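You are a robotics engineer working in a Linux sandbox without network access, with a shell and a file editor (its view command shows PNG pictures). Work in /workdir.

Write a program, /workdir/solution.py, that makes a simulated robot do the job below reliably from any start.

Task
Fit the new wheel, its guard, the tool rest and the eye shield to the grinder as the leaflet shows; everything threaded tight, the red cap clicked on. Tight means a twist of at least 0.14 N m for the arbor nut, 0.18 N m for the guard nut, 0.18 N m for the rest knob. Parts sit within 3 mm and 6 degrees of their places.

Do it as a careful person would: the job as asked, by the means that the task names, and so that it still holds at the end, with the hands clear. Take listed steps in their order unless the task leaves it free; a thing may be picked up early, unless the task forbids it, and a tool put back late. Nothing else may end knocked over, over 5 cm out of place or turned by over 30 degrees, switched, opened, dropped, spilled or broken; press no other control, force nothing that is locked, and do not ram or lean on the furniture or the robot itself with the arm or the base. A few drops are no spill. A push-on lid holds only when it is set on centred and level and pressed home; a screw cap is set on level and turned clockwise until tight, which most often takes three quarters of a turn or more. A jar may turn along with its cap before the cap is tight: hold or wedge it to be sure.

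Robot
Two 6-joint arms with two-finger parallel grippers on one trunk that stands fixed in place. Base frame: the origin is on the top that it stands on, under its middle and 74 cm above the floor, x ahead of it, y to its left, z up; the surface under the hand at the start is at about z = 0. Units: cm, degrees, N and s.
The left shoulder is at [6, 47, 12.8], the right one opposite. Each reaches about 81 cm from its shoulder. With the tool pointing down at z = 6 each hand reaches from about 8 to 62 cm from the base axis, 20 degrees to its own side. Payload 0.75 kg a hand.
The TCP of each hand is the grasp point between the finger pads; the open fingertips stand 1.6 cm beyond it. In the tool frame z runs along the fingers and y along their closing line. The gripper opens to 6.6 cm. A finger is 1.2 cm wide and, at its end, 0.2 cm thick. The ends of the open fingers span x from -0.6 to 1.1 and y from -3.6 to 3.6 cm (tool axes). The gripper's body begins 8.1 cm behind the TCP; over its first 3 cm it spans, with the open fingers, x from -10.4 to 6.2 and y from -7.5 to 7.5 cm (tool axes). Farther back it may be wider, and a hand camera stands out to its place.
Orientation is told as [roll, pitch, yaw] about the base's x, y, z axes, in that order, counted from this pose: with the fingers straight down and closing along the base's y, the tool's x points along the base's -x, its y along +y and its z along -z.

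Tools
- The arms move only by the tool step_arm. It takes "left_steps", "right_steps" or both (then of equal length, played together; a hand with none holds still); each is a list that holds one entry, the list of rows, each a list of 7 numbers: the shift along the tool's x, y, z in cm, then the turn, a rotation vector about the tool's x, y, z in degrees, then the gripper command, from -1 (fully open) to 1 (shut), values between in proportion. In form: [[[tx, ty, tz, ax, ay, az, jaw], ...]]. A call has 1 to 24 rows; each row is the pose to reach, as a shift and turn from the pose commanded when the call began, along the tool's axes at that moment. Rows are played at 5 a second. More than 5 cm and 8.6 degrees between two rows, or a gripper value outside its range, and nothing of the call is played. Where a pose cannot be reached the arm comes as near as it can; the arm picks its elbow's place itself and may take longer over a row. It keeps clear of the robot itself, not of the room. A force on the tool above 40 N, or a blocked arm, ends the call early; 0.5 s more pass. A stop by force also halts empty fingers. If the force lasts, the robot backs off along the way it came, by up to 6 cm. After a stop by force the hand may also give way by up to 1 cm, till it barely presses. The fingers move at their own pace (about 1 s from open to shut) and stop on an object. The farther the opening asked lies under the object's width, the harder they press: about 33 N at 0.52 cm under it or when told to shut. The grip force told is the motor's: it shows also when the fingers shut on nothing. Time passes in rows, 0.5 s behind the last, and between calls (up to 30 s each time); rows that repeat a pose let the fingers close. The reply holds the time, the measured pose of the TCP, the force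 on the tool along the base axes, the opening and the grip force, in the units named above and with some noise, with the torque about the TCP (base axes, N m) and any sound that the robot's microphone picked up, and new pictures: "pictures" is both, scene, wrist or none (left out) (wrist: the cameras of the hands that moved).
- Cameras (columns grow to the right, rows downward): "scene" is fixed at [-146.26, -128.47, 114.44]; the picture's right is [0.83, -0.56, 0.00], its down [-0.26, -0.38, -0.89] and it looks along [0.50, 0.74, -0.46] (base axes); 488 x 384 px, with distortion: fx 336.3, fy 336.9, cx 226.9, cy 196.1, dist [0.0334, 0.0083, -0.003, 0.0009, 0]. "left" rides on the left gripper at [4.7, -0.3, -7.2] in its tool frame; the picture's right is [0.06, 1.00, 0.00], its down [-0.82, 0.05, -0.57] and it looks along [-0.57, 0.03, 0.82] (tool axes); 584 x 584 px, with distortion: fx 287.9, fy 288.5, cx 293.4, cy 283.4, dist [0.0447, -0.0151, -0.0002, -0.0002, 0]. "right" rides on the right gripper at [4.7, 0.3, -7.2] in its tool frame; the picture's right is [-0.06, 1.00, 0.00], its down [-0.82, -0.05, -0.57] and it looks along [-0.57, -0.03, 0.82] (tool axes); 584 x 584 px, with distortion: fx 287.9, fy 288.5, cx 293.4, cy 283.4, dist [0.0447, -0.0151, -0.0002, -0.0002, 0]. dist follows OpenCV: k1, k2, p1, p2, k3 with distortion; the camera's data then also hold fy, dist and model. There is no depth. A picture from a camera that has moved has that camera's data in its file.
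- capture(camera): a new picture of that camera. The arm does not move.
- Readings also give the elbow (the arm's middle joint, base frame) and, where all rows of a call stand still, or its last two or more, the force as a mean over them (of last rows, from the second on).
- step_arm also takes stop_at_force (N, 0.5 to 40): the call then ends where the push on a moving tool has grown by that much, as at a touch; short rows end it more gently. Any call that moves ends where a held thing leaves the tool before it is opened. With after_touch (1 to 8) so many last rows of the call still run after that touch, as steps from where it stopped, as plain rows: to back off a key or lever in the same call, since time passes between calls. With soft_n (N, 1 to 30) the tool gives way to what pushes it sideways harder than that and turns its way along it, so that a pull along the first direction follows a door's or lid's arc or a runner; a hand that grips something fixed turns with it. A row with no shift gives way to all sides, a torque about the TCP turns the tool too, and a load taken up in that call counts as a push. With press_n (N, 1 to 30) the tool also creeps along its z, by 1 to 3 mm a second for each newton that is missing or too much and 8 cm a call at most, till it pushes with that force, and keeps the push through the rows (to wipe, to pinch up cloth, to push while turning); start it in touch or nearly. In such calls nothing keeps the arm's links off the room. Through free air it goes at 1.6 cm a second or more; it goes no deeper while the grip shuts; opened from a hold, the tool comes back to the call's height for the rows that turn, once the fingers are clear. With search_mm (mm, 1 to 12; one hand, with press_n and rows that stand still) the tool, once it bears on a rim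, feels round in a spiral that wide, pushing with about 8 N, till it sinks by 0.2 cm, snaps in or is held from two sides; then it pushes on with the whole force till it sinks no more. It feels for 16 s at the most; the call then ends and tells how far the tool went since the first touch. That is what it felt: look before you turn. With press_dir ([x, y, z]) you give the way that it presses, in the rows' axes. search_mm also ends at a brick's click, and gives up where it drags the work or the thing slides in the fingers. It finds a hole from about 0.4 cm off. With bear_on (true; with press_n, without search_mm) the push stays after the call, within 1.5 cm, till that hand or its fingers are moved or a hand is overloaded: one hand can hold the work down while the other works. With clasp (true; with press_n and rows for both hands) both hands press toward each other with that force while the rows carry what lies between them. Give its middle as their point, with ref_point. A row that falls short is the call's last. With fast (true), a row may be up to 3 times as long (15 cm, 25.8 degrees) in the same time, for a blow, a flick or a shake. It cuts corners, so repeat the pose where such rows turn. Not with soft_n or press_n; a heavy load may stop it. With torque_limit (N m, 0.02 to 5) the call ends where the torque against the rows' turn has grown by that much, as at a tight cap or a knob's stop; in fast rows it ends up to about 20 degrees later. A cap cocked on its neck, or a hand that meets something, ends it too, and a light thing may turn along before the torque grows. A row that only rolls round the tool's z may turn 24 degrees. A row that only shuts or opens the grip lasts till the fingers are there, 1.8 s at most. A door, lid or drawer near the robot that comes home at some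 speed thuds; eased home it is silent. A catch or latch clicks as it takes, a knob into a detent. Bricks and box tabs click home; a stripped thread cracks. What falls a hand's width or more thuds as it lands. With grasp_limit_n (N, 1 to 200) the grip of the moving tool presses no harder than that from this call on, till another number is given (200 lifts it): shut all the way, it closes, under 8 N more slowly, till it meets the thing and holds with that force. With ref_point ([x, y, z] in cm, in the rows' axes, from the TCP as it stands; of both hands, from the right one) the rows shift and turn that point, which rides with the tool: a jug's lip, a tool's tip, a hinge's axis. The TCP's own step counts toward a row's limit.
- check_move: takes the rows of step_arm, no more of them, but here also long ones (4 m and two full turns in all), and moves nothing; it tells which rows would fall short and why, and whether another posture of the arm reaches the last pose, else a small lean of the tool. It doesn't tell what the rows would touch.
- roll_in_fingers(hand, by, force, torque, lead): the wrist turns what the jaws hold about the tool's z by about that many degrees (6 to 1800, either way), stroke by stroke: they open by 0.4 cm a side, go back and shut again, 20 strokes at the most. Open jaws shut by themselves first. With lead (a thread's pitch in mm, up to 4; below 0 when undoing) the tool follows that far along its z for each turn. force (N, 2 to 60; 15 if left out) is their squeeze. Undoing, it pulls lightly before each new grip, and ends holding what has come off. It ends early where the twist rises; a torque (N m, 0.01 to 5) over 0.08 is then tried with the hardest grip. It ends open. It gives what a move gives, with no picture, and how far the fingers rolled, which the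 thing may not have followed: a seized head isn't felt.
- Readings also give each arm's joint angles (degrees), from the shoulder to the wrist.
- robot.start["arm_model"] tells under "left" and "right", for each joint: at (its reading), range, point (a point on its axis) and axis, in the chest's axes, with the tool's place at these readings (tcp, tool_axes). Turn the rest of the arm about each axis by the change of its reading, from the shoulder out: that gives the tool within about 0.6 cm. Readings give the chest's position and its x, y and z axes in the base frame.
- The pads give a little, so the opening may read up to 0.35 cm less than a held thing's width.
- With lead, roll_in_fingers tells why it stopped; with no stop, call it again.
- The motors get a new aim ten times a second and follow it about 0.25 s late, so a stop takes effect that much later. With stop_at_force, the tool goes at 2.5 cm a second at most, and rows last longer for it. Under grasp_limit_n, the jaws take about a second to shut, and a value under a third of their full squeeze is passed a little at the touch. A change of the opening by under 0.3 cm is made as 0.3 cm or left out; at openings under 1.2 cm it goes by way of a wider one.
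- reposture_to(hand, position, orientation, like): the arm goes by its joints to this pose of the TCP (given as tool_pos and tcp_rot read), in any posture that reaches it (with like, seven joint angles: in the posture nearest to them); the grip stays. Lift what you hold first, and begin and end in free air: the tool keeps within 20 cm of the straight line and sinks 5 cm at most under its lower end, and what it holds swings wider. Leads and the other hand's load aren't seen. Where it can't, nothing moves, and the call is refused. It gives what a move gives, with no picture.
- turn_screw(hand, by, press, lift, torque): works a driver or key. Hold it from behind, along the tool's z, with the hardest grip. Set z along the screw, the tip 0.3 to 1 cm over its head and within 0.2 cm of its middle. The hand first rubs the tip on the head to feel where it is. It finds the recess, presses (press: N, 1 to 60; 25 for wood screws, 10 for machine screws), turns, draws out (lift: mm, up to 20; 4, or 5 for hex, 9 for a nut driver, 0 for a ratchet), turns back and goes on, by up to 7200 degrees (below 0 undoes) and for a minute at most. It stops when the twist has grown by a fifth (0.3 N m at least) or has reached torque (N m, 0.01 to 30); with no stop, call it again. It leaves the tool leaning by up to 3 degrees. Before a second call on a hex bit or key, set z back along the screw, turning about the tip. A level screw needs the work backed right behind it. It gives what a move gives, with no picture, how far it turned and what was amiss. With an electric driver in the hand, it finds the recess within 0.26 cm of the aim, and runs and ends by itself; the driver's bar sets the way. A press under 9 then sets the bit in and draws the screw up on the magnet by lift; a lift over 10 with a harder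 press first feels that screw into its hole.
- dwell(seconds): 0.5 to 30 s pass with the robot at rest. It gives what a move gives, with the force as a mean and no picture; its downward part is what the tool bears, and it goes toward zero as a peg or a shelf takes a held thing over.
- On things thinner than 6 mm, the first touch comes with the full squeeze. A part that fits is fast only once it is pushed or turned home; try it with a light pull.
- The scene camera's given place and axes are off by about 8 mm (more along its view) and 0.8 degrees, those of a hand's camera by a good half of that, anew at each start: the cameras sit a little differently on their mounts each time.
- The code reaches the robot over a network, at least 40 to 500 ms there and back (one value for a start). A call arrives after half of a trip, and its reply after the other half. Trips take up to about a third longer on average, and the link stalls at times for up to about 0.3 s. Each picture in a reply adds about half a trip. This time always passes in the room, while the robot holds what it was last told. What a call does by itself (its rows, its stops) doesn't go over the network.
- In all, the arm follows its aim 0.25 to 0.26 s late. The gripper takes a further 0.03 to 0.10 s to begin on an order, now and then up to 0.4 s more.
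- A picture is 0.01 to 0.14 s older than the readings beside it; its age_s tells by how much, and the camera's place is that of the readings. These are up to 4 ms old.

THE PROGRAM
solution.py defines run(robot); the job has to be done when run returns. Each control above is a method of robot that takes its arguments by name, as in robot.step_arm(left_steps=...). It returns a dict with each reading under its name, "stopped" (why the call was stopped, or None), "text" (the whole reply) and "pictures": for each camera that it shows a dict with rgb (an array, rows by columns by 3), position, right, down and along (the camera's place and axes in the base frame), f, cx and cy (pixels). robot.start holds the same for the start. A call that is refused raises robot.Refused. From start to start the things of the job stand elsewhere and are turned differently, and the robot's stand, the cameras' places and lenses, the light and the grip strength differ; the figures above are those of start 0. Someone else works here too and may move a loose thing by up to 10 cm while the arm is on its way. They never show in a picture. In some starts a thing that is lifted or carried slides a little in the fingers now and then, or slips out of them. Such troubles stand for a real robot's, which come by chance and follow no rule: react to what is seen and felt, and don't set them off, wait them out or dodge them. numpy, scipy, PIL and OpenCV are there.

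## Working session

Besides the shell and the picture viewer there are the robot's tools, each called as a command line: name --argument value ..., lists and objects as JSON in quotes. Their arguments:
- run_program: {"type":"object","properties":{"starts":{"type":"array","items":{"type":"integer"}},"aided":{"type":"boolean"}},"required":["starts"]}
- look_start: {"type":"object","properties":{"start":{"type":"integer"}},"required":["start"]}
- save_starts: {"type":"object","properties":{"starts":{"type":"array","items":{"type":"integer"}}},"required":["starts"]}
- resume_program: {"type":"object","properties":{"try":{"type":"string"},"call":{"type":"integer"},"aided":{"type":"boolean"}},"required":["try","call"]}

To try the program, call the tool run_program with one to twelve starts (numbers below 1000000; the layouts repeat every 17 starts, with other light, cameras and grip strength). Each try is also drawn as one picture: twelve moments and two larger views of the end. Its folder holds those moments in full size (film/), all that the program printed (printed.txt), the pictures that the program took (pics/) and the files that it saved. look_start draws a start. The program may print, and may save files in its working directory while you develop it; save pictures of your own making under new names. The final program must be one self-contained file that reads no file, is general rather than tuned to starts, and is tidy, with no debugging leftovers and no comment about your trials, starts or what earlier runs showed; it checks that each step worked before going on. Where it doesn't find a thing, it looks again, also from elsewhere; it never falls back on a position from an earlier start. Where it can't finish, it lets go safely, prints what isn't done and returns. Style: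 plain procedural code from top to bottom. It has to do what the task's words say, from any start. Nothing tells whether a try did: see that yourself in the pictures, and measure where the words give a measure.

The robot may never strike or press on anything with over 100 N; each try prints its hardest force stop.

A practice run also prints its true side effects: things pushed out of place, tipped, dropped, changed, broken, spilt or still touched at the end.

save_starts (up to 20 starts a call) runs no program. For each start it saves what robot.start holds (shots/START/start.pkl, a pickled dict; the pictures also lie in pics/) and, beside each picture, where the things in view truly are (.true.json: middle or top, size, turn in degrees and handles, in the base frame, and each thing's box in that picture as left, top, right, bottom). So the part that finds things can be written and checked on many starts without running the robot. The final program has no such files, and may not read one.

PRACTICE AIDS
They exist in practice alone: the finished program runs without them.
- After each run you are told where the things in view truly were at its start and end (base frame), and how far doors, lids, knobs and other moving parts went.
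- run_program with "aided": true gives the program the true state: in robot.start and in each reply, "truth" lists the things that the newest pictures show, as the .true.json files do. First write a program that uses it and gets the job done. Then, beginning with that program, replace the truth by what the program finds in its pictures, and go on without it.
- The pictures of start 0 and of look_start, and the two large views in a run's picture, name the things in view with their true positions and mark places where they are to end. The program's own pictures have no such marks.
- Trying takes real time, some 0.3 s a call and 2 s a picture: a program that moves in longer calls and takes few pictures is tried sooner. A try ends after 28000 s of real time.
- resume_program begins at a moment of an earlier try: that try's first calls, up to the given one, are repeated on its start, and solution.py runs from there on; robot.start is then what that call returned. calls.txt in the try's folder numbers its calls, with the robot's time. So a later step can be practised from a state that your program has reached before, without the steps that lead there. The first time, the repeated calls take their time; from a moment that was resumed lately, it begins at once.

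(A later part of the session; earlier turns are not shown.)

```bash
cd /workdir; cat src/s1_kin.py src/s6_room.py src/s6b_move.py
```

```text
"""Fits wheel, guard, tool rest and eye shield to a bench grinder with two arms.

The arms first look the bench over and calibrate themselves on what they see. Then each part of
the leaflet is found, picked up, measured in the fingers, set on its pin and checked in place.
Lengths are in cm, angles in degrees. A pose is a pair (position, rotation matrix) in the base frame.
"""
import math
import re

import cv2
import numpy as np
from scipy.spatial import ConvexHull
from scipy.spatial.transform import Rotation

cv2.setNumThreads(1)

# ----------------------------------------------------------------------------- geometry of the arms

HANDS = ('left', 'right')
SHOULDER = {'left': np.array([6., 47., 12.81]), 'right': np.array([6., -47., 12.81])}
ELBOW_OFFSET, UPPER_ARM, FOREARM, HAND_LENGTH = 5.955, 30., 30., 19.98
JOINT_MIN = np.array([-175., -104., 2., -175., -105., -175.])
JOINT_MAX = np.array([175., 70., 178., 175., 126., 175.])
TOOL_DOWN = np.diag([-1., 1., -1.])
WRIST_TO_TOOL = np.array([[0., 0., 1.], [0., 1., 0.], [-1., 0., 0.]])
UP = np.array([0., 0., 1.])
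OPEN = 6.6

# Joint offsets (6), shift (3) and turn (3) of the camera on its mount, per arm; found anew in each run.
calibration = {hand: np.zeros(12) for hand in HANDS}


def rot_x(angle):
    c, s = math.cos(math.radians(angle)), math.sin(math.radians(angle))
    return np.array([[1., 0., 0.], [0., c, -s], [0., s, c]])


def rot_y(angle):
    c, s = math.cos(math.radians(angle)), math.sin(math.radians(angle))
    return np.array([[c, 0., s], [0., 1., 0.], [-s, 0., c]])


def rot_z(angle):
    c, s = math.cos(math.radians(angle)), math.sin(math.radians(angle))
    return np.array([[c, -s, 0.], [s, c, 0.], [0., 0., 1.]])


def rot_vec(vector):
    return cv2.Rodrigues(np.radians(np.asarray(vector, float)))[0]


def vec_of(rotation):
    return Rotation.from_matrix(rotation).as_rotvec(degrees=True)


def wrap(angle):
    return (angle + 180.) % 360. - 180.


def heading(vector):
    return math.degrees(math.atan2(vector[1], vector[0]))


def norm(vector):
    return float(np.linalg.norm(vector))


def compose(a, b):
    return a[0] + a[1] @ b[0], a[1] @ b[1]


def invert(a):
    return -a[1].T @ a[0], a[1].T


def shifted(pose, by):
    return pose[0] + np.asarray(by, float), pose[1]


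def upright(x, y, z=0., yaw=0.):
    return np.array([x, y, z], float), rot_z(yaw)


def yaw_of(pose):
    return heading(pose[1][:, 0])


def lean_of(pose):
    return math.degrees(math.acos(min(1., pose[1][2, 2])))


def tool_axes(azimuth, tilt):
    """Fingers closing level, leaning from straight down by tilt toward the azimuth."""
    return rot_z(azimuth) @ rot_y(-tilt) @ TOOL_DOWN


def arm_points(hand, q):
    """Elbow, wrist and tool pose for the six joint angles."""
    waist = rot_z(q[0])
    elbow = SHOULDER[hand] + waist @ rot_y(q[1]) @ (ELBOW_OFFSET, 0., UPPER_ARM)
    forearm = waist @ rot_y(q[1] + q[2] - 90.)
    wrist = elbow + FOREARM * forearm[:, 0]
    axes = forearm @ rot_x(q[3]) @ rot_y(q[4]) @ rot_x(q[5]) @ WRIST_TO_TOOL
    return elbow, wrist, (wrist + HAND_LENGTH * axes[:, 2], axes)


def forward(hand, q):
    return arm_points(hand, q)[2]


def inverse(hand, pose):
    """Joint angles for a tool pose, elbow up and wrist unflipped; None if it is too far."""
    wrist = pose[0] - HAND_LENGTH * pose[1][:, 2] - SHOULDER[hand]
    upper = math.hypot(ELBOW_OFFSET, UPPER_ARM)
    cosine = (wrist @ wrist - upper ** 2 - FOREARM ** 2) / (2 * upper * FOREARM)
    if abs(cosine) > 1:
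        return None
    bend, offset = math.acos(cosine), math.atan2(ELBOW_OFFSET, UPPER_ARM)
    q1 = heading(wrist)
    q2 = math.degrees(math.atan2(math.hypot(wrist[0], wrist[1]), wrist[2]) - offset
                      - math.atan2(FOREARM * math.sin(bend), upper + FOREARM * cosine))
    q3 = math.degrees(bend + offset)
    w = (rot_z(q1) @ rot_y(q2 + q3 - 90.)).T @ pose[1] @ WRIST_TO_TOOL.T
    return np.array([q1, q2, q3, math.degrees(math.atan2(w[1, 0], -w[2, 0])),
                     math.degrees(math.acos(max(-1., min(1., w[0, 0])))), math.degrees(math.atan2(w[0, 1], w[0, 2]))])


def jacobian(hand, q):
    """Tool shift (cm) and turn (degrees), in base axes, for a degree of each joint."""
    elbow, wrist, (tcp, axes) = arm_points(hand, q)
    across = rot_z(q[0])[:, 1]
    forearm = rot_z(q[0]) @ rot_y(q[1] + q[2] - 90.) @ rot_x(q[3])
    turn = np.array([UP, across, across, forearm[:, 0], forearm[:, 1], axes[:, 2]])
    lever = tcp - np.array([SHOULDER[hand], SHOULDER[hand], elbow, wrist, wrist, wrist])
    return np.vstack([np.radians(np.cross(turn, lever)).T, turn.T])


def pose_error(goal, pose):
    return np.r_[goal[0] - pose[0], vec_of(goal[1] @ pose[1].T)]


def read_joints(reply, hand):
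    """The motors' angles, sharpened with the finer reading of the tool's position."""
    q = np.array(reply[hand + '_joint angles'], float)[[0, 1, 3, 4, 5, 6]]
    if hand == 'left':
        q = q * (-1, 1, 1, -1, 1, -1)
    roll, pitch, yaw = reply[hand + '_tcp_rot']
    told = np.array(reply[hand + '_tool_pos'], float), rot_z(yaw) @ rot_y(pitch) @ rot_x(roll) @ TOOL_DOWN
    weight = 1 / np.array([.012, .012, .012, .06, .06, .06])
    system = np.vstack([jacobian(hand, q) * weight[:, None], np.eye(6) / .035])
    return q + np.linalg.lstsq(system, np.r_[pose_error(told, forward(hand, q)) * weight, np.zeros(6)], rcond=None)[0]


def camera_mount(hand, errors):
    """Pose of a hand's camera in its tool frame."""
    side = 1. if hand == 'right' else -1.
    axes = rot_z(3.43 * side) @ rot_y(-35.11) @ rot_z(90.)
    return np.array([4.73, .29 * side, -7.17]) + errors[6:9], axes @ rot_vec(errors[9:12])


def true_tool(hand, q, errors=None):
    return forward(hand, q + (calibration[hand] if errors is None else errors)[:6])


def true_camera(hand, q, errors=None):
    errors = calibration[hand] if errors is None else errors
    return compose(true_tool(hand, q, errors), camera_mount(hand, errors))




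# ----------------------------------------------------------------------------- what stands where, and room to move

scene = {'grinder': None, 'fixed': list(ROBOT), 'loose': [], 'fitted': [], 'lost': []}
# For each arm: the motors' angles, the pose commanded and how the joints trail it, the opening read and asked,
# and the part held with its pose in the tool frame and the grasp meant.
arms = {hand: {'q': None, 'command': None, 'unsure': True, 'slack': np.zeros(6), 'droop': np.zeros(6), 'touching': False,
               'trim': np.zeros(6), 'watching': False, 'opening': OPEN, 'asked': OPEN, 'part': None, 'hold': None, 'grasp': None} for hand in HANDS}

# The rail, the hand's camera, the housing across from it and the wrist, as x, y and z ranges in the tool frame.
HAND_BOXES = ((-2.2, 2.2, -7.5, 7.5, -10.8, -8.1), (2., 6.2, -1.5, 1.5, -10.5, -6.7), (-11.2, -2., -2.3, 2.3, -15., -9.8), (-3.2, 3.2, -3.8, 3.8, -23., -10.8))
HAND_CORNERS = np.array([(0., 7.5, -9.), (0., -7.5, -9.), (-11., 0., -11.), (6., 0., -8.)])
FOREARM_SHAPE = model(prism(circle(3.6)[::4], -3., 33., seen=False))


def finger_points():
    """Points on one finger, each with the room that it needs."""
    points = []
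    for z in (1.56, 1.25, .9, .5, 0., -.6, -1.2, -1.8, -2.6, -3.4, -4.3, -5.3, -6.5):
        far, near, inner, outer = [np.interp(-z, -FINGER[:, 0], FINGER[:, k]) for k in range(1, 5)]
        step = .45 if z > -.1 else .8 if z > -2 else 1.2
        xs, ys = np.linspace(far, near, math.ceil((near - far) / step) + 1), np.linspace(inner, outer, math.ceil((outer - inner - .05) / step) + 1)
        points += [(x, y, z, .05 * (1.56 - z)) for x in xs for y in ys if x in (far, near) or y in (inner, outer)]
    return np.array(points)


def box_balls():
    balls = []
    for box in HAND_BOXES:
        axes = [np.linspace(low + 1.2, high - 1.2, math.ceil((high - low - 2.4) / 2.3) + 1) for low, high in np.reshape(box, (3, 2))]
        balls += [(x, y, z, 2.2) for x in axes[0] for y in axes[1] for z in axes[2]]
    return np.array(balls)


FINGER_POINTS, BOX_BALLS = finger_points(), box_balls()


def hand_balls(opening, every=1):
    finger = FINGER_POINTS[::every] + (0., opening / 2, 0., 0.)
    return np.vstack([finger, finger * (1, -1, 1, 1), BOX_BALLS])


def part_balls(kind, hold, count=150):
    points = SHAPES[kind]['edges'][:, :3]
    points = points[::max(1, len(points) // count)]
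    return np.c_[hold[0] + points @ hold[1].T, np.zeros(len(points))]


def hand_shape(opening):
    """A hand as a model in its tool frame."""
    solids = [prism(rectangle(*box[:4]), *box[4:], seen=False) for box in HAND_BOXES]
    for tipward, back in zip(FINGER, FINGER[1:]):
        for side in (-1, 1):
            solids.append(prism(rectangle(back[1], back[2], side * (opening / 2 + tipward[3]), side * (opening / 2 + back[4])), back[0], tipward[0], seen=False))
    return model(*solids)


def limb(start, end):
    way = (end - start) / norm(end - start)
    across = np.cross(way, (.6, .8, .01))
    across /= norm(across)
    return FOREARM_SHAPE, (start, np.c_[across, np.cross(way, across), way])


def arm_things(hand, q=None):
    """An arm with what it holds, as it stands or at the true joint angles q."""
    arm = arms[hand]
    elbow, wrist, tool = arm_points(hand, joints(hand) if q is None else q)
    found = [(hand_shape(arm['opening']), tool), limb(elbow, wrist), limb(SHOULDER[hand], elbow)]
    return found + ([(SHAPES[arm['part']['kind']], compose(tool, arm['hold']))] if arm['part'] else [])


def other(hand):
    return HANDS[hand == 'left']


def assembly():
    return [(GRINDER, scene['grinder'])] + [(SHAPES[part['kind']], part['pose']) for part in scene['fitted']]


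def things(*without):
    """All that stands on the bench, but for the given parts."""
    parts = [part for part in scene['loose'] + scene['fitted'] if all(part is not left_out for left_out in without)]
    return scene['fixed'] + [(SHAPES[part['kind']], part['pose']) for part in parts]


def clearance(balls, poses, obstacles):
    """For each pose of the tool, the least room between its balls and the obstacles or the table."""
    origins, axes = np.array([pose[0] for pose in poses], np.float32), np.array([pose[1] for pose in poses], np.float32)
    points = origins[:, None] + np.float32(balls[:, :3]) @ axes.transpose(0, 2, 1)
    over_table = points[..., 2] + 1.5 * (balls[:, 3] < .1)
    return (np.minimum(distance_to(obstacles, points), over_table) - balls[:, 3]).min(1)


def strain(hand, pose):
    """How awkward a pose is for the arm; infinite where it is out of reach."""
    q = inverse(hand, pose)
    if q is None or q[2] < 33. or q[4] < 10. or (q < JOINT_MIN + 9).any() or (q > JOINT_MAX - 9).any() or abs(q[0]) > 125 or abs(q[3]) > 110:
        return math.inf
    from_base = min(math.hypot(x, y) + max(0., z - 8.) for x, y, z in (pose[0] - SHOULDER[hand] + HAND_CORNERS @ pose[1].T).tolist())
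    excess = (62. - q[2]) / 22, (25. - q[4]) / 12, (abs(q[3]) - 45) / 45, (q[2] - 150) / 15, (16. - from_base) / 2.5
    return sum(max(0., value) ** 2 for value in excess)


def crowding(room):
    return np.where(room > .02, (np.maximum(.9 - room, 0) / .45) ** 2, math.inf)


def path_is_clear(hand, path, obstacles, room):
    """Whether the arm keeps that much room along joint angles; at the two ends it may be as close as it is there."""
    arm, poses, limbs = arms[hand], [], []
    for start, end in zip(path, path[1:]):
        for q in np.linspace(start, end, math.ceil(np.abs((end - start) * (1., 1., .8, .4, .4, .25)).max() / 1.5) + 2):
            elbow, wrist, tool = arm_points(hand, q)
            poses.append(tool)
            limbs.append(np.linspace(elbow, wrist, 8))
    balls = hand_balls(max(arm['opening'], arm['asked'] * (arm['part'] is None)), 3)
    if arm['part']:
        balls = np.vstack([balls, part_balls(arm['part']['kind'], arm['hold'])])
    found = clearance(balls, poses, obstacles)
    tips = np.array([pose[0] for pose in poses])
    allowed = np.minimum(room, np.min([found[end] - .15 + .25 * np.linalg.norm(tips - tips[end], axis=1) for end in (0, -1)], 0))
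    return bool((found >= allowed).all()) and distance_to(obstacles, np.array(limbs)).min() > 3.9


def raised(hand, q, height):
    """The hand with its turn kept, lifted to a height and drawn in as far as that needs."""
    position, axes = forward(hand, q)
    inward = (SHOULDER[hand] - position) * (1, 1, 0)
    for share in (0., .06, .12, .2, .3):
        pose = np.r_[(position + share * inward)[:2], max(height, position[2])], axes
        if strain(hand, pose) < math.inf:
            return inverse(hand, pose)
    return q


def route(hand, start, end, obstacles):
    """Joint angles to pass through between two postures, or None."""
    routes = [[start, end]]
    for height in (14., 24., 30., 36.):
        first, last = raised(hand, start, height), raised(hand, end, height)
        routes += [[start, last, end], [start, first, end], [start, first, last, end]]
    tucked = [np.array([q[0], -25., 100., 0., 85., q[5]]) for q in (start, end)]
    for height in (0., 24., 30.):
        routes.append([start, raised(hand, start, height), *tucked, raised(hand, end, height), end])
    for room in (1.7, .8):
        for path in routes:
            if path_is_clear(hand, path, obstacles, room):
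                return path
    return None


# ----------------------------------------------------------------------------- moving the arms

MOST_DROOP = np.array([.2, .8, .8, .5, .6, .3])


def trailing(hand, q):
    """How the soft joints trail their command: by so much under the arm's weight, and by up to so much either way through friction."""
    elbow, wrist, tool = arm_points(hand, q)
    upper, fore, outer = np.diff([SHOULDER[hand], elbow, wrist, tool[0]], axis=0) @ rot_z(q[0])[:, 0]
    return (np.array([0., .65 - .03 * upper - .051 * fore - .018 * outer, -.33, 0., -.007 * outer, 0.]),
            np.array([.13, .38 + .0157 * (upper + fore + outer), .47, .1, .2, .11]))


def resting_command(hand):
    return forward(hand, arms[hand]['q'] + trailing(hand, arms[hand]['q'])[0])


def note(reply):
    for hand in HANDS:
        if hand + '_joint angles' in reply:
            arms[hand].update(q=read_joints(reply, hand), opening=float(reply[hand + '_gripper_width']), angles=list(reply[hand + '_joint angles']),
                              force=np.array(reply[hand + '_wrist_force']), torque=np.array(reply[hand + '_ft_torque']))
    return reply


def joints(hand):
    return arms[hand]['q'] + calibration[hand][:6] + arms[hand]['trim']


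def tool_pose(hand):
    return forward(hand, joints(hand))


def held_pose(hand):
    return compose(tool_pose(hand), arms[hand]['hold'])


def play(robot, commands, still=0, **options):
    """Sends each hand's commanded poses as rows, in as many calls as that takes."""
    length = max(len(poses) for poses in commands.values()) + still
    for first in range(0, length, 24):
        steps = {}
        for hand, poses in commands.items():
            poses, (origin, axes) = (poses + poses[-1:] * length)[:length][first:first + 24], arms[hand]['command']
            jaw = min(1., max(-1., 1 - 2 * arms[hand]['asked'] / OPEN))
            steps[hand + '_steps'] = [[[*map(float, (pose[0] - origin) @ axes), *map(float, vec_of(axes.T @ pose[1])), jaw] for pose in poses]]
            arms[hand]['command'] = poses[-1]
        last = first + 24 >= length
        reply = note(robot.step_arm(**steps, **{key: value for key, value in options.items() if last or key != 'pictures'}))
        if 'out of reach' in reply['text']:
            for hand in commands:
                arms[hand]['unsure'] = True
        if reply['stopped']:
            for hand in commands:
                arms[hand].update(command=resting_command(hand), unsure=True, slack=np.zeros(6))
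            break
    for hand, arm in arms.items():
        if arm['part'] and (arm['opening'] < arm['grasp']['width'] - .7 or hand in commands and 'left the tool' in (reply['stopped'] or '')):
            lose_part(hand)
    return reply


def lose_part(hand):
    say('LOST', hand, pp(held_pose(hand)))  # DBG
    scene['lost'].append((arms[hand]['part']['kind'], held_pose(hand)[0]))
    arms[hand]['part'] = None


def commands_for(hand, path, touching=False):
    """Commanded poses that take the soft joints along a path of true joint angles.

    Where the last move ended short in free air, that is put down to weight and made up for; not so after
    a move that may have touched something, or the tool would press ever harder on it.
    """
    arm, q = arms[hand], arms[hand]['q']
    sag, friction = trailing(hand, q)
    lag = inverse(hand, arm['command']) - q - sag
    if not arm['touching']:
        beyond = lag - arm['droop'] - np.where(np.abs(arm['slack']) > .9 * friction, arm['slack'], np.clip(lag - arm['droop'], -friction, friction))
        arm['droop'] = np.clip(arm['droop'] + .45 * beyond, -MOST_DROOP, MOST_DROOP)
    slack, commands = np.clip(lag - arm['droop'], -friction, friction), [arm['command']]
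    for goal in np.array(path) - calibration[hand][:6] - arm['trim']:
        sag, friction = trailing(hand, goal)
        slack, q = np.clip(slack + 2.5 * (goal - q), -friction, friction), goal
        pose = forward(hand, q + sag + slack + arm['droop'])
        step = pose_error(pose, commands[-1])
        count = math.ceil(max(norm(step[:3]) / 4.7, norm(step[3:]) / 8.4, 1e-6))
        commands += [moved(pose, -step * (count - 1 - i) / count) for i in range(count)]
    arm.update(slack=slack, touching=touching)
    return commands[1:]


def paced(hand, corners):
    """Joint angles, one a row, through the corners of a route; slow at its two ends."""
    dense = np.vstack([corners[0]] + [np.linspace(a, b, math.ceil(np.abs(b - a).max() / 2) + 2)[1:] for a, b in zip(corners, corners[1:])])
    steps = np.array([pose_error(forward(hand, b), forward(hand, a)) for a, b in zip(dense, dense[1:])])
    run = np.r_[0, np.cumsum(np.maximum(np.linalg.norm(steps[:, :3], axis=1) / 3.8, np.linalg.norm(steps[:, 3:], axis=1) / 7.8) + 1e-6)]
    count = math.ceil(run[-1] + 2.2)
    pace = np.minimum(1., np.minimum(np.arange(count) + 1.2, count - np.arange(count) - .5) / 2.5)
    return [np.array([np.interp(at, run, column) for column in dense.T]) for at in np.cumsum(pace) / pace.sum() * run[-1]]


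def settle_command(robot, hand):
    """Makes the command known exactly again; only in free air."""
    pose = resting_command(hand)
    angles = Rotation.from_matrix(pose[1] @ TOOL_DOWN.T).as_euler('xyz', degrees=True)
    try:
        note(robot.reposture_to(hand=hand, position=pose[0].tolist(), orientation=angles.tolist(), like=arms[hand]['angles']))
        arms[hand].update(command=pose, unsure=False, slack=np.zeros(6), droop=np.zeros(6))
    except robot.Refused as refusal:
        say('refused', refusal)  # DBG
        pass


def travel(robot, hand, pose, **options):
    """Takes the tool to a pose by a clear route. Returns the reply, or None where it did not get there."""
    if arms[hand]['unsure']:
        settle_command(robot, hand)
    goal, arms[hand]['watching'] = inverse(hand, pose), False
    corners = None if goal is None else route(hand, joints(hand), goal, things() + arm_things(other(hand)))
    say('no route', hand, pp(tool_pose(hand)), pp(pose)) if not corners else 0  # DBG
    reply = corners and play(robot, {hand: commands_for(hand, paced(hand, corners))}, **options)
    return reply if reply and not reply['stopped'] else None


def line_of(hand, poses, speed):
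    """Joint angles, one a row, that take the tool through poses in straight lines at so many cm a row."""
    path, start = [], tool_pose(hand)
    for pose in poses:
        step = pose_error(pose, start)
        count = math.ceil(max(norm(step[:3]) / speed, norm(step[3:]) / 6., 1e-6))
        path += [inverse(hand, moved(start, step * (i + 1) / count)) for i in range(count)]
        start = pose
    return [q for q in path if q is not None] or [joints(hand)]


def glide(robot, hand, poses, speed, touching=False, **options):
    return play(robot, {hand: commands_for(hand, line_of(hand, poses, speed), touching)}, **options)


def with_jaws(hand, opening, commands=()):
    """Commands that begin with a row in which only the fingers move."""
    arms[hand]['asked'] = opening
    return {hand: [arms[hand]['command'], *commands]}


def look(robot, hand, reply=None):
    """The hand's view, from the reply where that holds one, else from a new picture."""
    pictures = reply['pictures'] if reply and hand in (reply.get('pictures') or {}) else robot.capture(camera=hand)['pictures']
    return make_view(hand, arms[hand]['q'], arms[hand]['opening'], pictures[hand])
```

```bash
cd /workdir; cat src/s7_plan.py src/s8_survey.py
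```

```text
# ----------------------------------------------------------------------------- the job and how its parts are held

SHAFT = (0., 0.)
# In the leaflet's order: the kind, where it goes in the grinder's frame, its height there, and the heights at which it meets something on the way.
STEPS = [('bearing', SHAFT, 11.9, (SHAFT_TIP, 13.8)), ('guard back', SHAFT, PLATE, (STUD_TIP,)), ('collar', SHAFT, 13., (SHAFT_TIP, 13.8)),
         ('flange', SHAFT, 14., (SHAFT_TIP,)), ('bush', SHAFT, 14.8, (SHAFT_TIP,)), ('wheel', SHAFT, 14.8, (SHAFT_TIP, 16.4)),
         ('flange', SHAFT, 16.4, (SHAFT_TIP,)), ('arbor nut', SHAFT, 17.2, (SHAFT_TIP,)), *[('sleeve', stud, 12.9, (STUD_TIP,)) for stud in STUDS],
         ('hood', SHAFT, 12.9, (STUD_TIP, 13.9)), *[('guard nut', stud, 17.7, (STUD_TIP,)) for stud in STUDS],
         ('tool rest', REST_SCREW, PLATE, (14.1, 13.5)), ('knob', REST_SCREW, 13.3, (14.1,)), ('spark guard', POST, PLATE, (POST_TIP, 18.2)),
         ('eye shield', POST, 13.4, (POST_TIP, 18.2)), ('cap', POST, 18.2, (POST_TIP,))]
# Parts that go over more than one pin, with their holes; threaded parts, with their pitch and the twist asked for (N m).
HOLES = {'guard back': STUDS, 'hood': STUDS, 'tool rest': [(0., 0.), (0., 2.4)]}
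THREADS = {'arbor nut': (.18, .14), 'guard nut': (.1, .18), 'knob': (.1, .18)}
# A grip: its middle, the direction of the faces gripped (None: round), their distance, and how low the fingers go.
GRIPS = {'bearing': [(0., 0., None, 3.5, .3)], 'guard back': [(0., 0., None, 4.75, .42)], 'collar': [(0., 0., None, 2.5, .2)],
         'flange': [(0., 0., None, 4.4, .05)], 'bush': [(0., 0., None, 2.5, .45)], 'wheel': [(0., 3.7, 0., 5.1, .95)],
         'arbor nut': [(0., 0., None, 3., .3)], 'sleeve': [(0., 0., None, 1.3, 2.8)], 'hood': [(0., 0., None, 4.4, 4.95)],
         'guard nut': [(0., 0., None, 2.58, .5)], 'tool rest': [(.7, 3.985, 0., .47, 3.4)], 'knob': [(0., 0., 45., 2.5, 1.2)],
         'spark guard': [(1.75, -1.75, -45., .28, 2.5)], 'eye shield': [(.15, 0., 0., 1.7, 3.3), (0., .15, 90., 1.7, 3.3), (-2.1, -1.76, 40., .3, 3.)],
         'cap': [(0., 0., None, 1.7, .3)]}
TILTS = (0., 10., 20., 30., 40., 50., -10., -20., -30.)
TURN_STEP, BACK_OFF, EASE, THREAD_GAP = 12., 6., .25, .45
grasp_lists = {}


def seat_of(step):
    return compose(scene['grinder'], upright(*step[1], step[2]))


def turns_of(kind):
    repeats = LOOKS[kind][1]
    return np.arange(0., 360., 360. / repeats if repeats else TURN_STEP)


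def grasp_pose(grip, azimuth, tilt):
    """The tool's pose in the part's frame. Leaning fingers grip nearer to their lower corner."""
    axes, toward_corner = tool_axes(azimuth, tilt), .28 * np.clip(tilt / 25, -1, 1)
    height = grip[4] + (.52 - abs(toward_corner)) * abs(math.sin(math.radians(tilt)))
    return np.array([grip[0], grip[1], height]) - axes @ (FINGERTIP + (toward_corner, 0., 0.)), axes


def grasps_of(kind):
    """All ways to hold a kind in which the hand stays clear of the part itself."""
    if kind not in grasp_lists:
        grasp_lists[kind] = []
        for rank, grip in enumerate(GRIPS[kind]):
            azimuths = (grip[2], grip[2] + 180.) if grip[2] is not None else np.arange(0., 360., TURN_STEP) if LOOKS[kind][1] else (0.,)
            for azimuth, tilt in ((azimuth, tilt) for azimuth in azimuths for tilt in TILTS):
                pose = grasp_pose(grip, azimuth, tilt)
                balls = hand_balls(min(OPEN, grip[3] + 1.))
                balls[:, 3] *= balls[:, 2] < 0
                if clearance(balls, [shifted(pose, 20 * UP)], [(SHAPES[kind], upright(0., 0., 20.))])[0] > -.03:
                    cost = (max(0., abs(tilt) - 10) / 22) ** 2 + .5 * (tilt < 0) + 1.5 * (rank > 1)
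                    grasp_lists[kind].append({'pose': pose, 'width': grip[3], 'tilt': tilt, 'cost': cost})
    return grasp_lists[kind]


def backed(pose, by):
    return shifted(pose, -by * pose[1][:, 2])


def pick_path(tool):
    return [tool, tool, backed(tool, 1.), backed(tool, 2.5), backed(tool, BACK_OFF)]


def lift_path(tool, pose):
    lifted = shifted(tool, (2.2 if .5 < pose[0][2] < 2 else .8) * UP)
    return [lifted, backed(lifted, 2.), backed(lifted, BACK_OFF - 1.)]


def place_path(tool, rise):
    return [shifted(tool, height * UP) for height in (0., .7, .7 + rise / 3, 2 * rise / 3, rise)] + [backed(tool, 2.), backed(tool, BACK_OFF)]


def rated(hand, kind, pose, grasps, path_of, gaps, obstacles, carried=None):
    """For each grasp its best turn on a part at pose: (cost, the part's pose so turned, opening)."""
    best = [(math.inf, None, None)] * len(grasps)
    for width in {grasp['width'] for grasp in grasps}:
        options = []
        for index, grasp in enumerate(grasps):
            for turn in turns_of(kind) if grasp['width'] == width else ():
                stand = pose[0], pose[1] @ rot_z(turn)
                path = path_of(compose(stand, grasp['pose']))
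                cost = strain(hand, path[0])
                cost = cost if cost == math.inf else max(cost, *(strain(hand, tool) for tool in path[3:]))
                if cost < math.inf:
                    options.append((index, stand, path, cost))
        for gap in gaps if options else ():
            opening = min(OPEN, width + 2 * gap)
            rooms = clearance(hand_balls(opening), [tool for option in options for tool in option[2]], obstacles).reshape(len(options), -1)
            for (index, stand, path, cost), crowded in zip(options, crowding(np.where(rooms[:, 0] > -.12, rooms[:, 1:].min(1), 0.))):
                cost = cost + crowded + 3 * (gaps[0] - gap)
                if cost < best[index][0] and (carried is None or carried(grasps[index], path[0])):
                    best[index] = cost, stand, opening
    return best


def picks(hand, kind, pose, grasps, obstacles):
    def carried(grasp, tool):
        return clearance(part_balls(kind, invert(grasp['pose'])), lift_path(tool, pose)[1:], obstacles).min() > .1

    return rated(hand, kind, pose, grasps, pick_path, (.9, .45), obstacles, carried)


def release_pose(step):
    """Where the part is let go: at its seat, or as far down as the fingers can follow it."""
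    return shifted(seat_of(step), {'bearing': .4, 'collar': .5, 'wheel': 1.}.get(step[0], 0.) * UP)


def about(centre, tool, angle, drop=0.):
    """The tool's pose turned about an upright pin, and lowered."""
    return centre + rot_z(angle) @ (tool[0] - centre) - drop * UP, rot_z(angle) @ tool[1]


def swing(hand, centre, tool, opening, obstacles):
    """The angles, anticlockwise and clockwise, up to which the tool can be turned about a pin."""
    angles = np.arange(-168., 169., 6.)
    tools = [about(centre, tool, angle) for angle in angles]
    free = (np.array([strain(hand, pose) for pose in tools]) < 3.5) & (clearance(hand_balls(opening), tools, obstacles) > -.05)
    ends = [6. * np.argmin(np.r_[side, False]) for side in (free[angles > 0], free[angles < 0][::-1])]
    return min(ends[0], max(84., 168. - ends[1])), -min(ends[1], max(84., 168. - ends[0]))


def placings(hand, step, grasps, obstacles):
    kind, rise = step[0], max(step[3][0] + 2., 19.6) - release_pose(step)[0][2]
    gap = THREAD_GAP if kind in THREADS else EASE
    found = rated(hand, kind, release_pose(step), grasps, lambda tool: place_path(tool, rise), (gap,), obstacles)
    for index, (cost, stand, opening) in enumerate(found):
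        if kind in THREADS and cost < math.inf:
            first, last = swing(hand, stand[0], compose(stand, grasps[index]['pose']), opening, obstacles)
            found[index] = cost + 250 / (first - last + 5) - 1.4, stand, opening
    return found


def best_move(hand, part, grasps, gives, obstacles):
    """The cheapest way for a hand to take a part with one of the grasps, each of which has its way to give it away."""
    options = sorted(((grasp, give) for grasp, give in zip(grasps, gives) if give[0] < math.inf), key=lambda option: option[0]['cost'] + option[1][0])
    takes = picks(hand, part['kind'], part['pose'], [grasp for grasp, _ in options], obstacles)
    moves = [{'cost': grasp['cost'] + take[0] + give[0], 'hand': hand, 'part': part, 'grasp': grasp, 'stand': take[1], 'opening': take[2], 'to': give[1]}
             for (grasp, give), take in zip(options, takes)]
    return min(moves + [{'cost': math.inf}], key=lambda move: move['cost'])


def free_spots(kind, obstacles):
    """Places between the arms where a part of the kind can be set down; the roomiest and handiest first."""
    radius = np.linalg.norm(SHAPES[kind]['edges'][:, :2], axis=1).max()
    spots = level_grid((12., -36.), (47., 37.), 2., 0.).reshape(-1, 3).astype(float)
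    rings = np.vstack([np.c_[circle(reach)[::2], np.full(len(circle(reach)[::2]), height)] for reach in (.1, radius / 2, radius, radius + 3.) for height in (.5, 4., 11.)])
    room = distance_to(obstacles, spots[:, None] + rings).min(1)
    spots, chosen = spots[room > .3][np.argsort((np.linalg.norm(spots - (24., 0., 0.), axis=1) / 25 - room)[room > .3])], []
    for spot in spots:
        if len(chosen) < 6 and all(norm(spot - before) > 9 for before in chosen):
            chosen.append(spot)
    return chosen


def plan_move(step):
    """The next move toward a step: straight to the grinder if one grasp serves, else to a better place on the table."""
    kind, grasps = step[0], grasps_of(step[0])
    gives = {hand: placings(hand, step, grasps, things()) for hand in HANDS}
    parts = [part for part in scene['loose'] if part['kind'] == kind]
    best = min((best_move(hand, part, grasps, gives[hand], things(part)) for hand in HANDS for part in parts), key=lambda move: move['cost'])
    if best['cost'] < 5.:
        return best
    for part in parts:
        obstacles = things(part)
        takes = {hand: picks(hand, kind, part['pose'], grasps, obstacles) for hand in HANDS}
        usable = {hand: [grasps[i] for i in np.argsort([grasp['cost'] + take[0] for grasp, take in zip(grasps, takes[hand])])[:12]] for hand in HANDS}
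        for spot in free_spots(kind, obstacles):
            for yaw in np.arange(0., 360., 120. if len(grasps) > 100 else 30.) if 0 < LOOKS[kind][1] < 4 else (0.,):
                there = {'kind': kind, 'pose': upright(*spot, yaw)}
                onward = 2.5 + min(best_move(hand, there, grasps, gives[hand], obstacles)['cost'] for hand in HANDS)
                for hand in HANDS if onward < best['cost'] else ():
                    move = best_move(hand, part, usable[hand], picks(hand, kind, there['pose'], usable[hand], obstacles), obstacles)
                    if move['cost'] + onward < best['cost']:
                        best = dict(move, cost=move['cost'] + onward, staged=True)
            if best['cost'] < 6.:
                return best
    return best


# ----------------------------------------------------------------------------- looking the bench over

# Poses of the left hand (place, azimuth, tilt) and its opening; the right hand mirrors them half a round later.
SURVEY = [((44., 22., 27.), -80., 20., OPEN), ((35., 14., 27.), -45., 15., OPEN), ((30., 18., 28.), 10., 10., 0.), ((18., 14., 28.), -70., 5., OPEN),
          ((14., 22., 28.), 0., 0., OPEN), ((18., 26., 28.), -130., 5., OPEN), ((30., 34., 29.), -75., 10., 0.), ((30., 36., 29.), 55., 10., 3.3),
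          ((30., 47., 31.), 0., 0., OPEN), ((20., 66., 28.), 35., -5., OPEN), ((42., 58., 29.), 20., 5., OPEN), ((42., 36., 29.), -10., 0., OPEN)]
PARKED = (24., 44., 31.), -10., 0.
WANTED = [step[0] for step in STEPS] + ['peg board']


def sided(hand, place, azimuth, tilt):
    side = 1. if hand == 'left' else -1.
    return np.array(place) * (1., side, 1.), tool_axes(side * azimuth, tilt)


def survey(robot):
    views = []
    for index in range(len(SURVEY)):
        commands = {}
        for hand, stop in (('left', SURVEY[index]), ('right', SURVEY[index - 6])):
            arms[hand]['asked'] = stop[3]
            commands[hand] = commands_for(hand, paced(hand, [joints(hand), inverse(hand, sided(hand, *stop[:3]))]))
            commands[hand] += commands[hand][-1:]
        reply = play(robot, commands, pictures='wrist')
        views += [look(robot, hand, reply) for hand in HANDS]
    return views


def find_grinder(views):
    masks, found = [clear_pixels(view, ROBOT) for view in views], [(.38, None)]
    for pose in proposals(views, masks, 'grinder', 0., BENCH_LOW + (20., 0.), BENCH_HIGH, 8):
        near = best_views(views, (GRINDER, pose), [], 6)
        found.append(fit_standing(near, 'grinder', pose, [])[::-1])
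    return max(found, key=lambda entry: entry[0])[1]


def learn_scene(views):
    """Finds what stands on the bench. Returns whether the grinder is among it."""
    learn_table_tone(views)
    scene['grinder'] = find_grinder(views)
    if scene['grinder'] is None:
        return False
    scene['fixed'] = ROBOT + [(GRINDER, scene['grinder'])]
    board = find_leaflet(views, [clear_pixels(view, things()) for view in views], things())
    if board is not None:
        scene['fixed'] += [(LEAFLET, board), (LEAFLET_FOOT, upright(*board[0][:2], 0., yaw_of(board)))]
    scene['loose'] = find_parts(views, WANTED, things())
    return True


def park(robot, hand):
    pose = sided(hand, *PARKED)
    if not arms[hand]['part']:
        arms[hand]['asked'] = OPEN
    return norm(tool_pose(hand)[0] - pose[0]) < 4 or travel(robot, hand, pose) is not None


def viewpoints(hand, target, tilts, distances):
    """Tool poses within reach from which the hand's camera looks at the target: (strain, azimuth, tilt, distance, pose, the camera's place)."""
    mount = camera_mount(hand, calibration[hand])
    for azimuth, tilt, distance in ((a, t, d) for a in np.arange(-180., 180., 15.) for t in tilts for d in distances):
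        axes = tool_axes(azimuth, tilt)
        eye = target - distance * axes @ mount[1][:, 2]
        pose = eye - axes @ mount[0], axes
        if strain(hand, pose) < math.inf:
            yield strain(hand, pose), azimuth, tilt, distance, pose, eye


def look_around(robot, spot, count):
    """Views of the table round a spot from several sides."""
    target, views, taken = np.r_[spot[:2], 1.], [], []
    patch = target + level_grid((-8., -8.), (8.1, 8.1), 4., 0.).reshape(-1, 3)
    options = [(cost / 4 + distance / 30 + tilt / 40 + 3 * hidden_by(things(), patch, eye).mean(), azimuth, hand, pose)
               for hand in HANDS for cost, azimuth, tilt, distance, pose, eye in viewpoints(hand, target, (-10., 5., 20.), (30., 38.))]
    for _, azimuth, hand, pose in sorted(options, key=lambda option: option[0]):
        if len(views) < count and all(abs(wrap(azimuth - before)) > 50 for before in taken) and clearance(hand_balls(OPEN, 3), [pose], things())[0] > 1.7:
            taken.append(azimuth)
            park(robot, other(hand))
            arms[hand]['asked'] = OPEN
            reply = travel(robot, hand, pose, still=2, pictures='wrist')
            views += [look(robot, hand, reply)] if reply else []
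    return views


def search_near(robot, kind, spot):
    """Looks for a part round the spot where it was last. Returns whether it is found."""
    views = look_around(robot, spot, 3)
    found = find_parts(views, [kind], things(), spot[:2] - 18., spot[:2] + 18.)
    say('search', kind, spot, len(views), [(pp(part['pose']), round(part['score'], 2)) for part in found])  # DBG
    keepviews(f'search{len(CALLS)}', views)  # DBG
    scene['loose'] += [dict(part, checked=True) for part in found]
    return bool(found)
```

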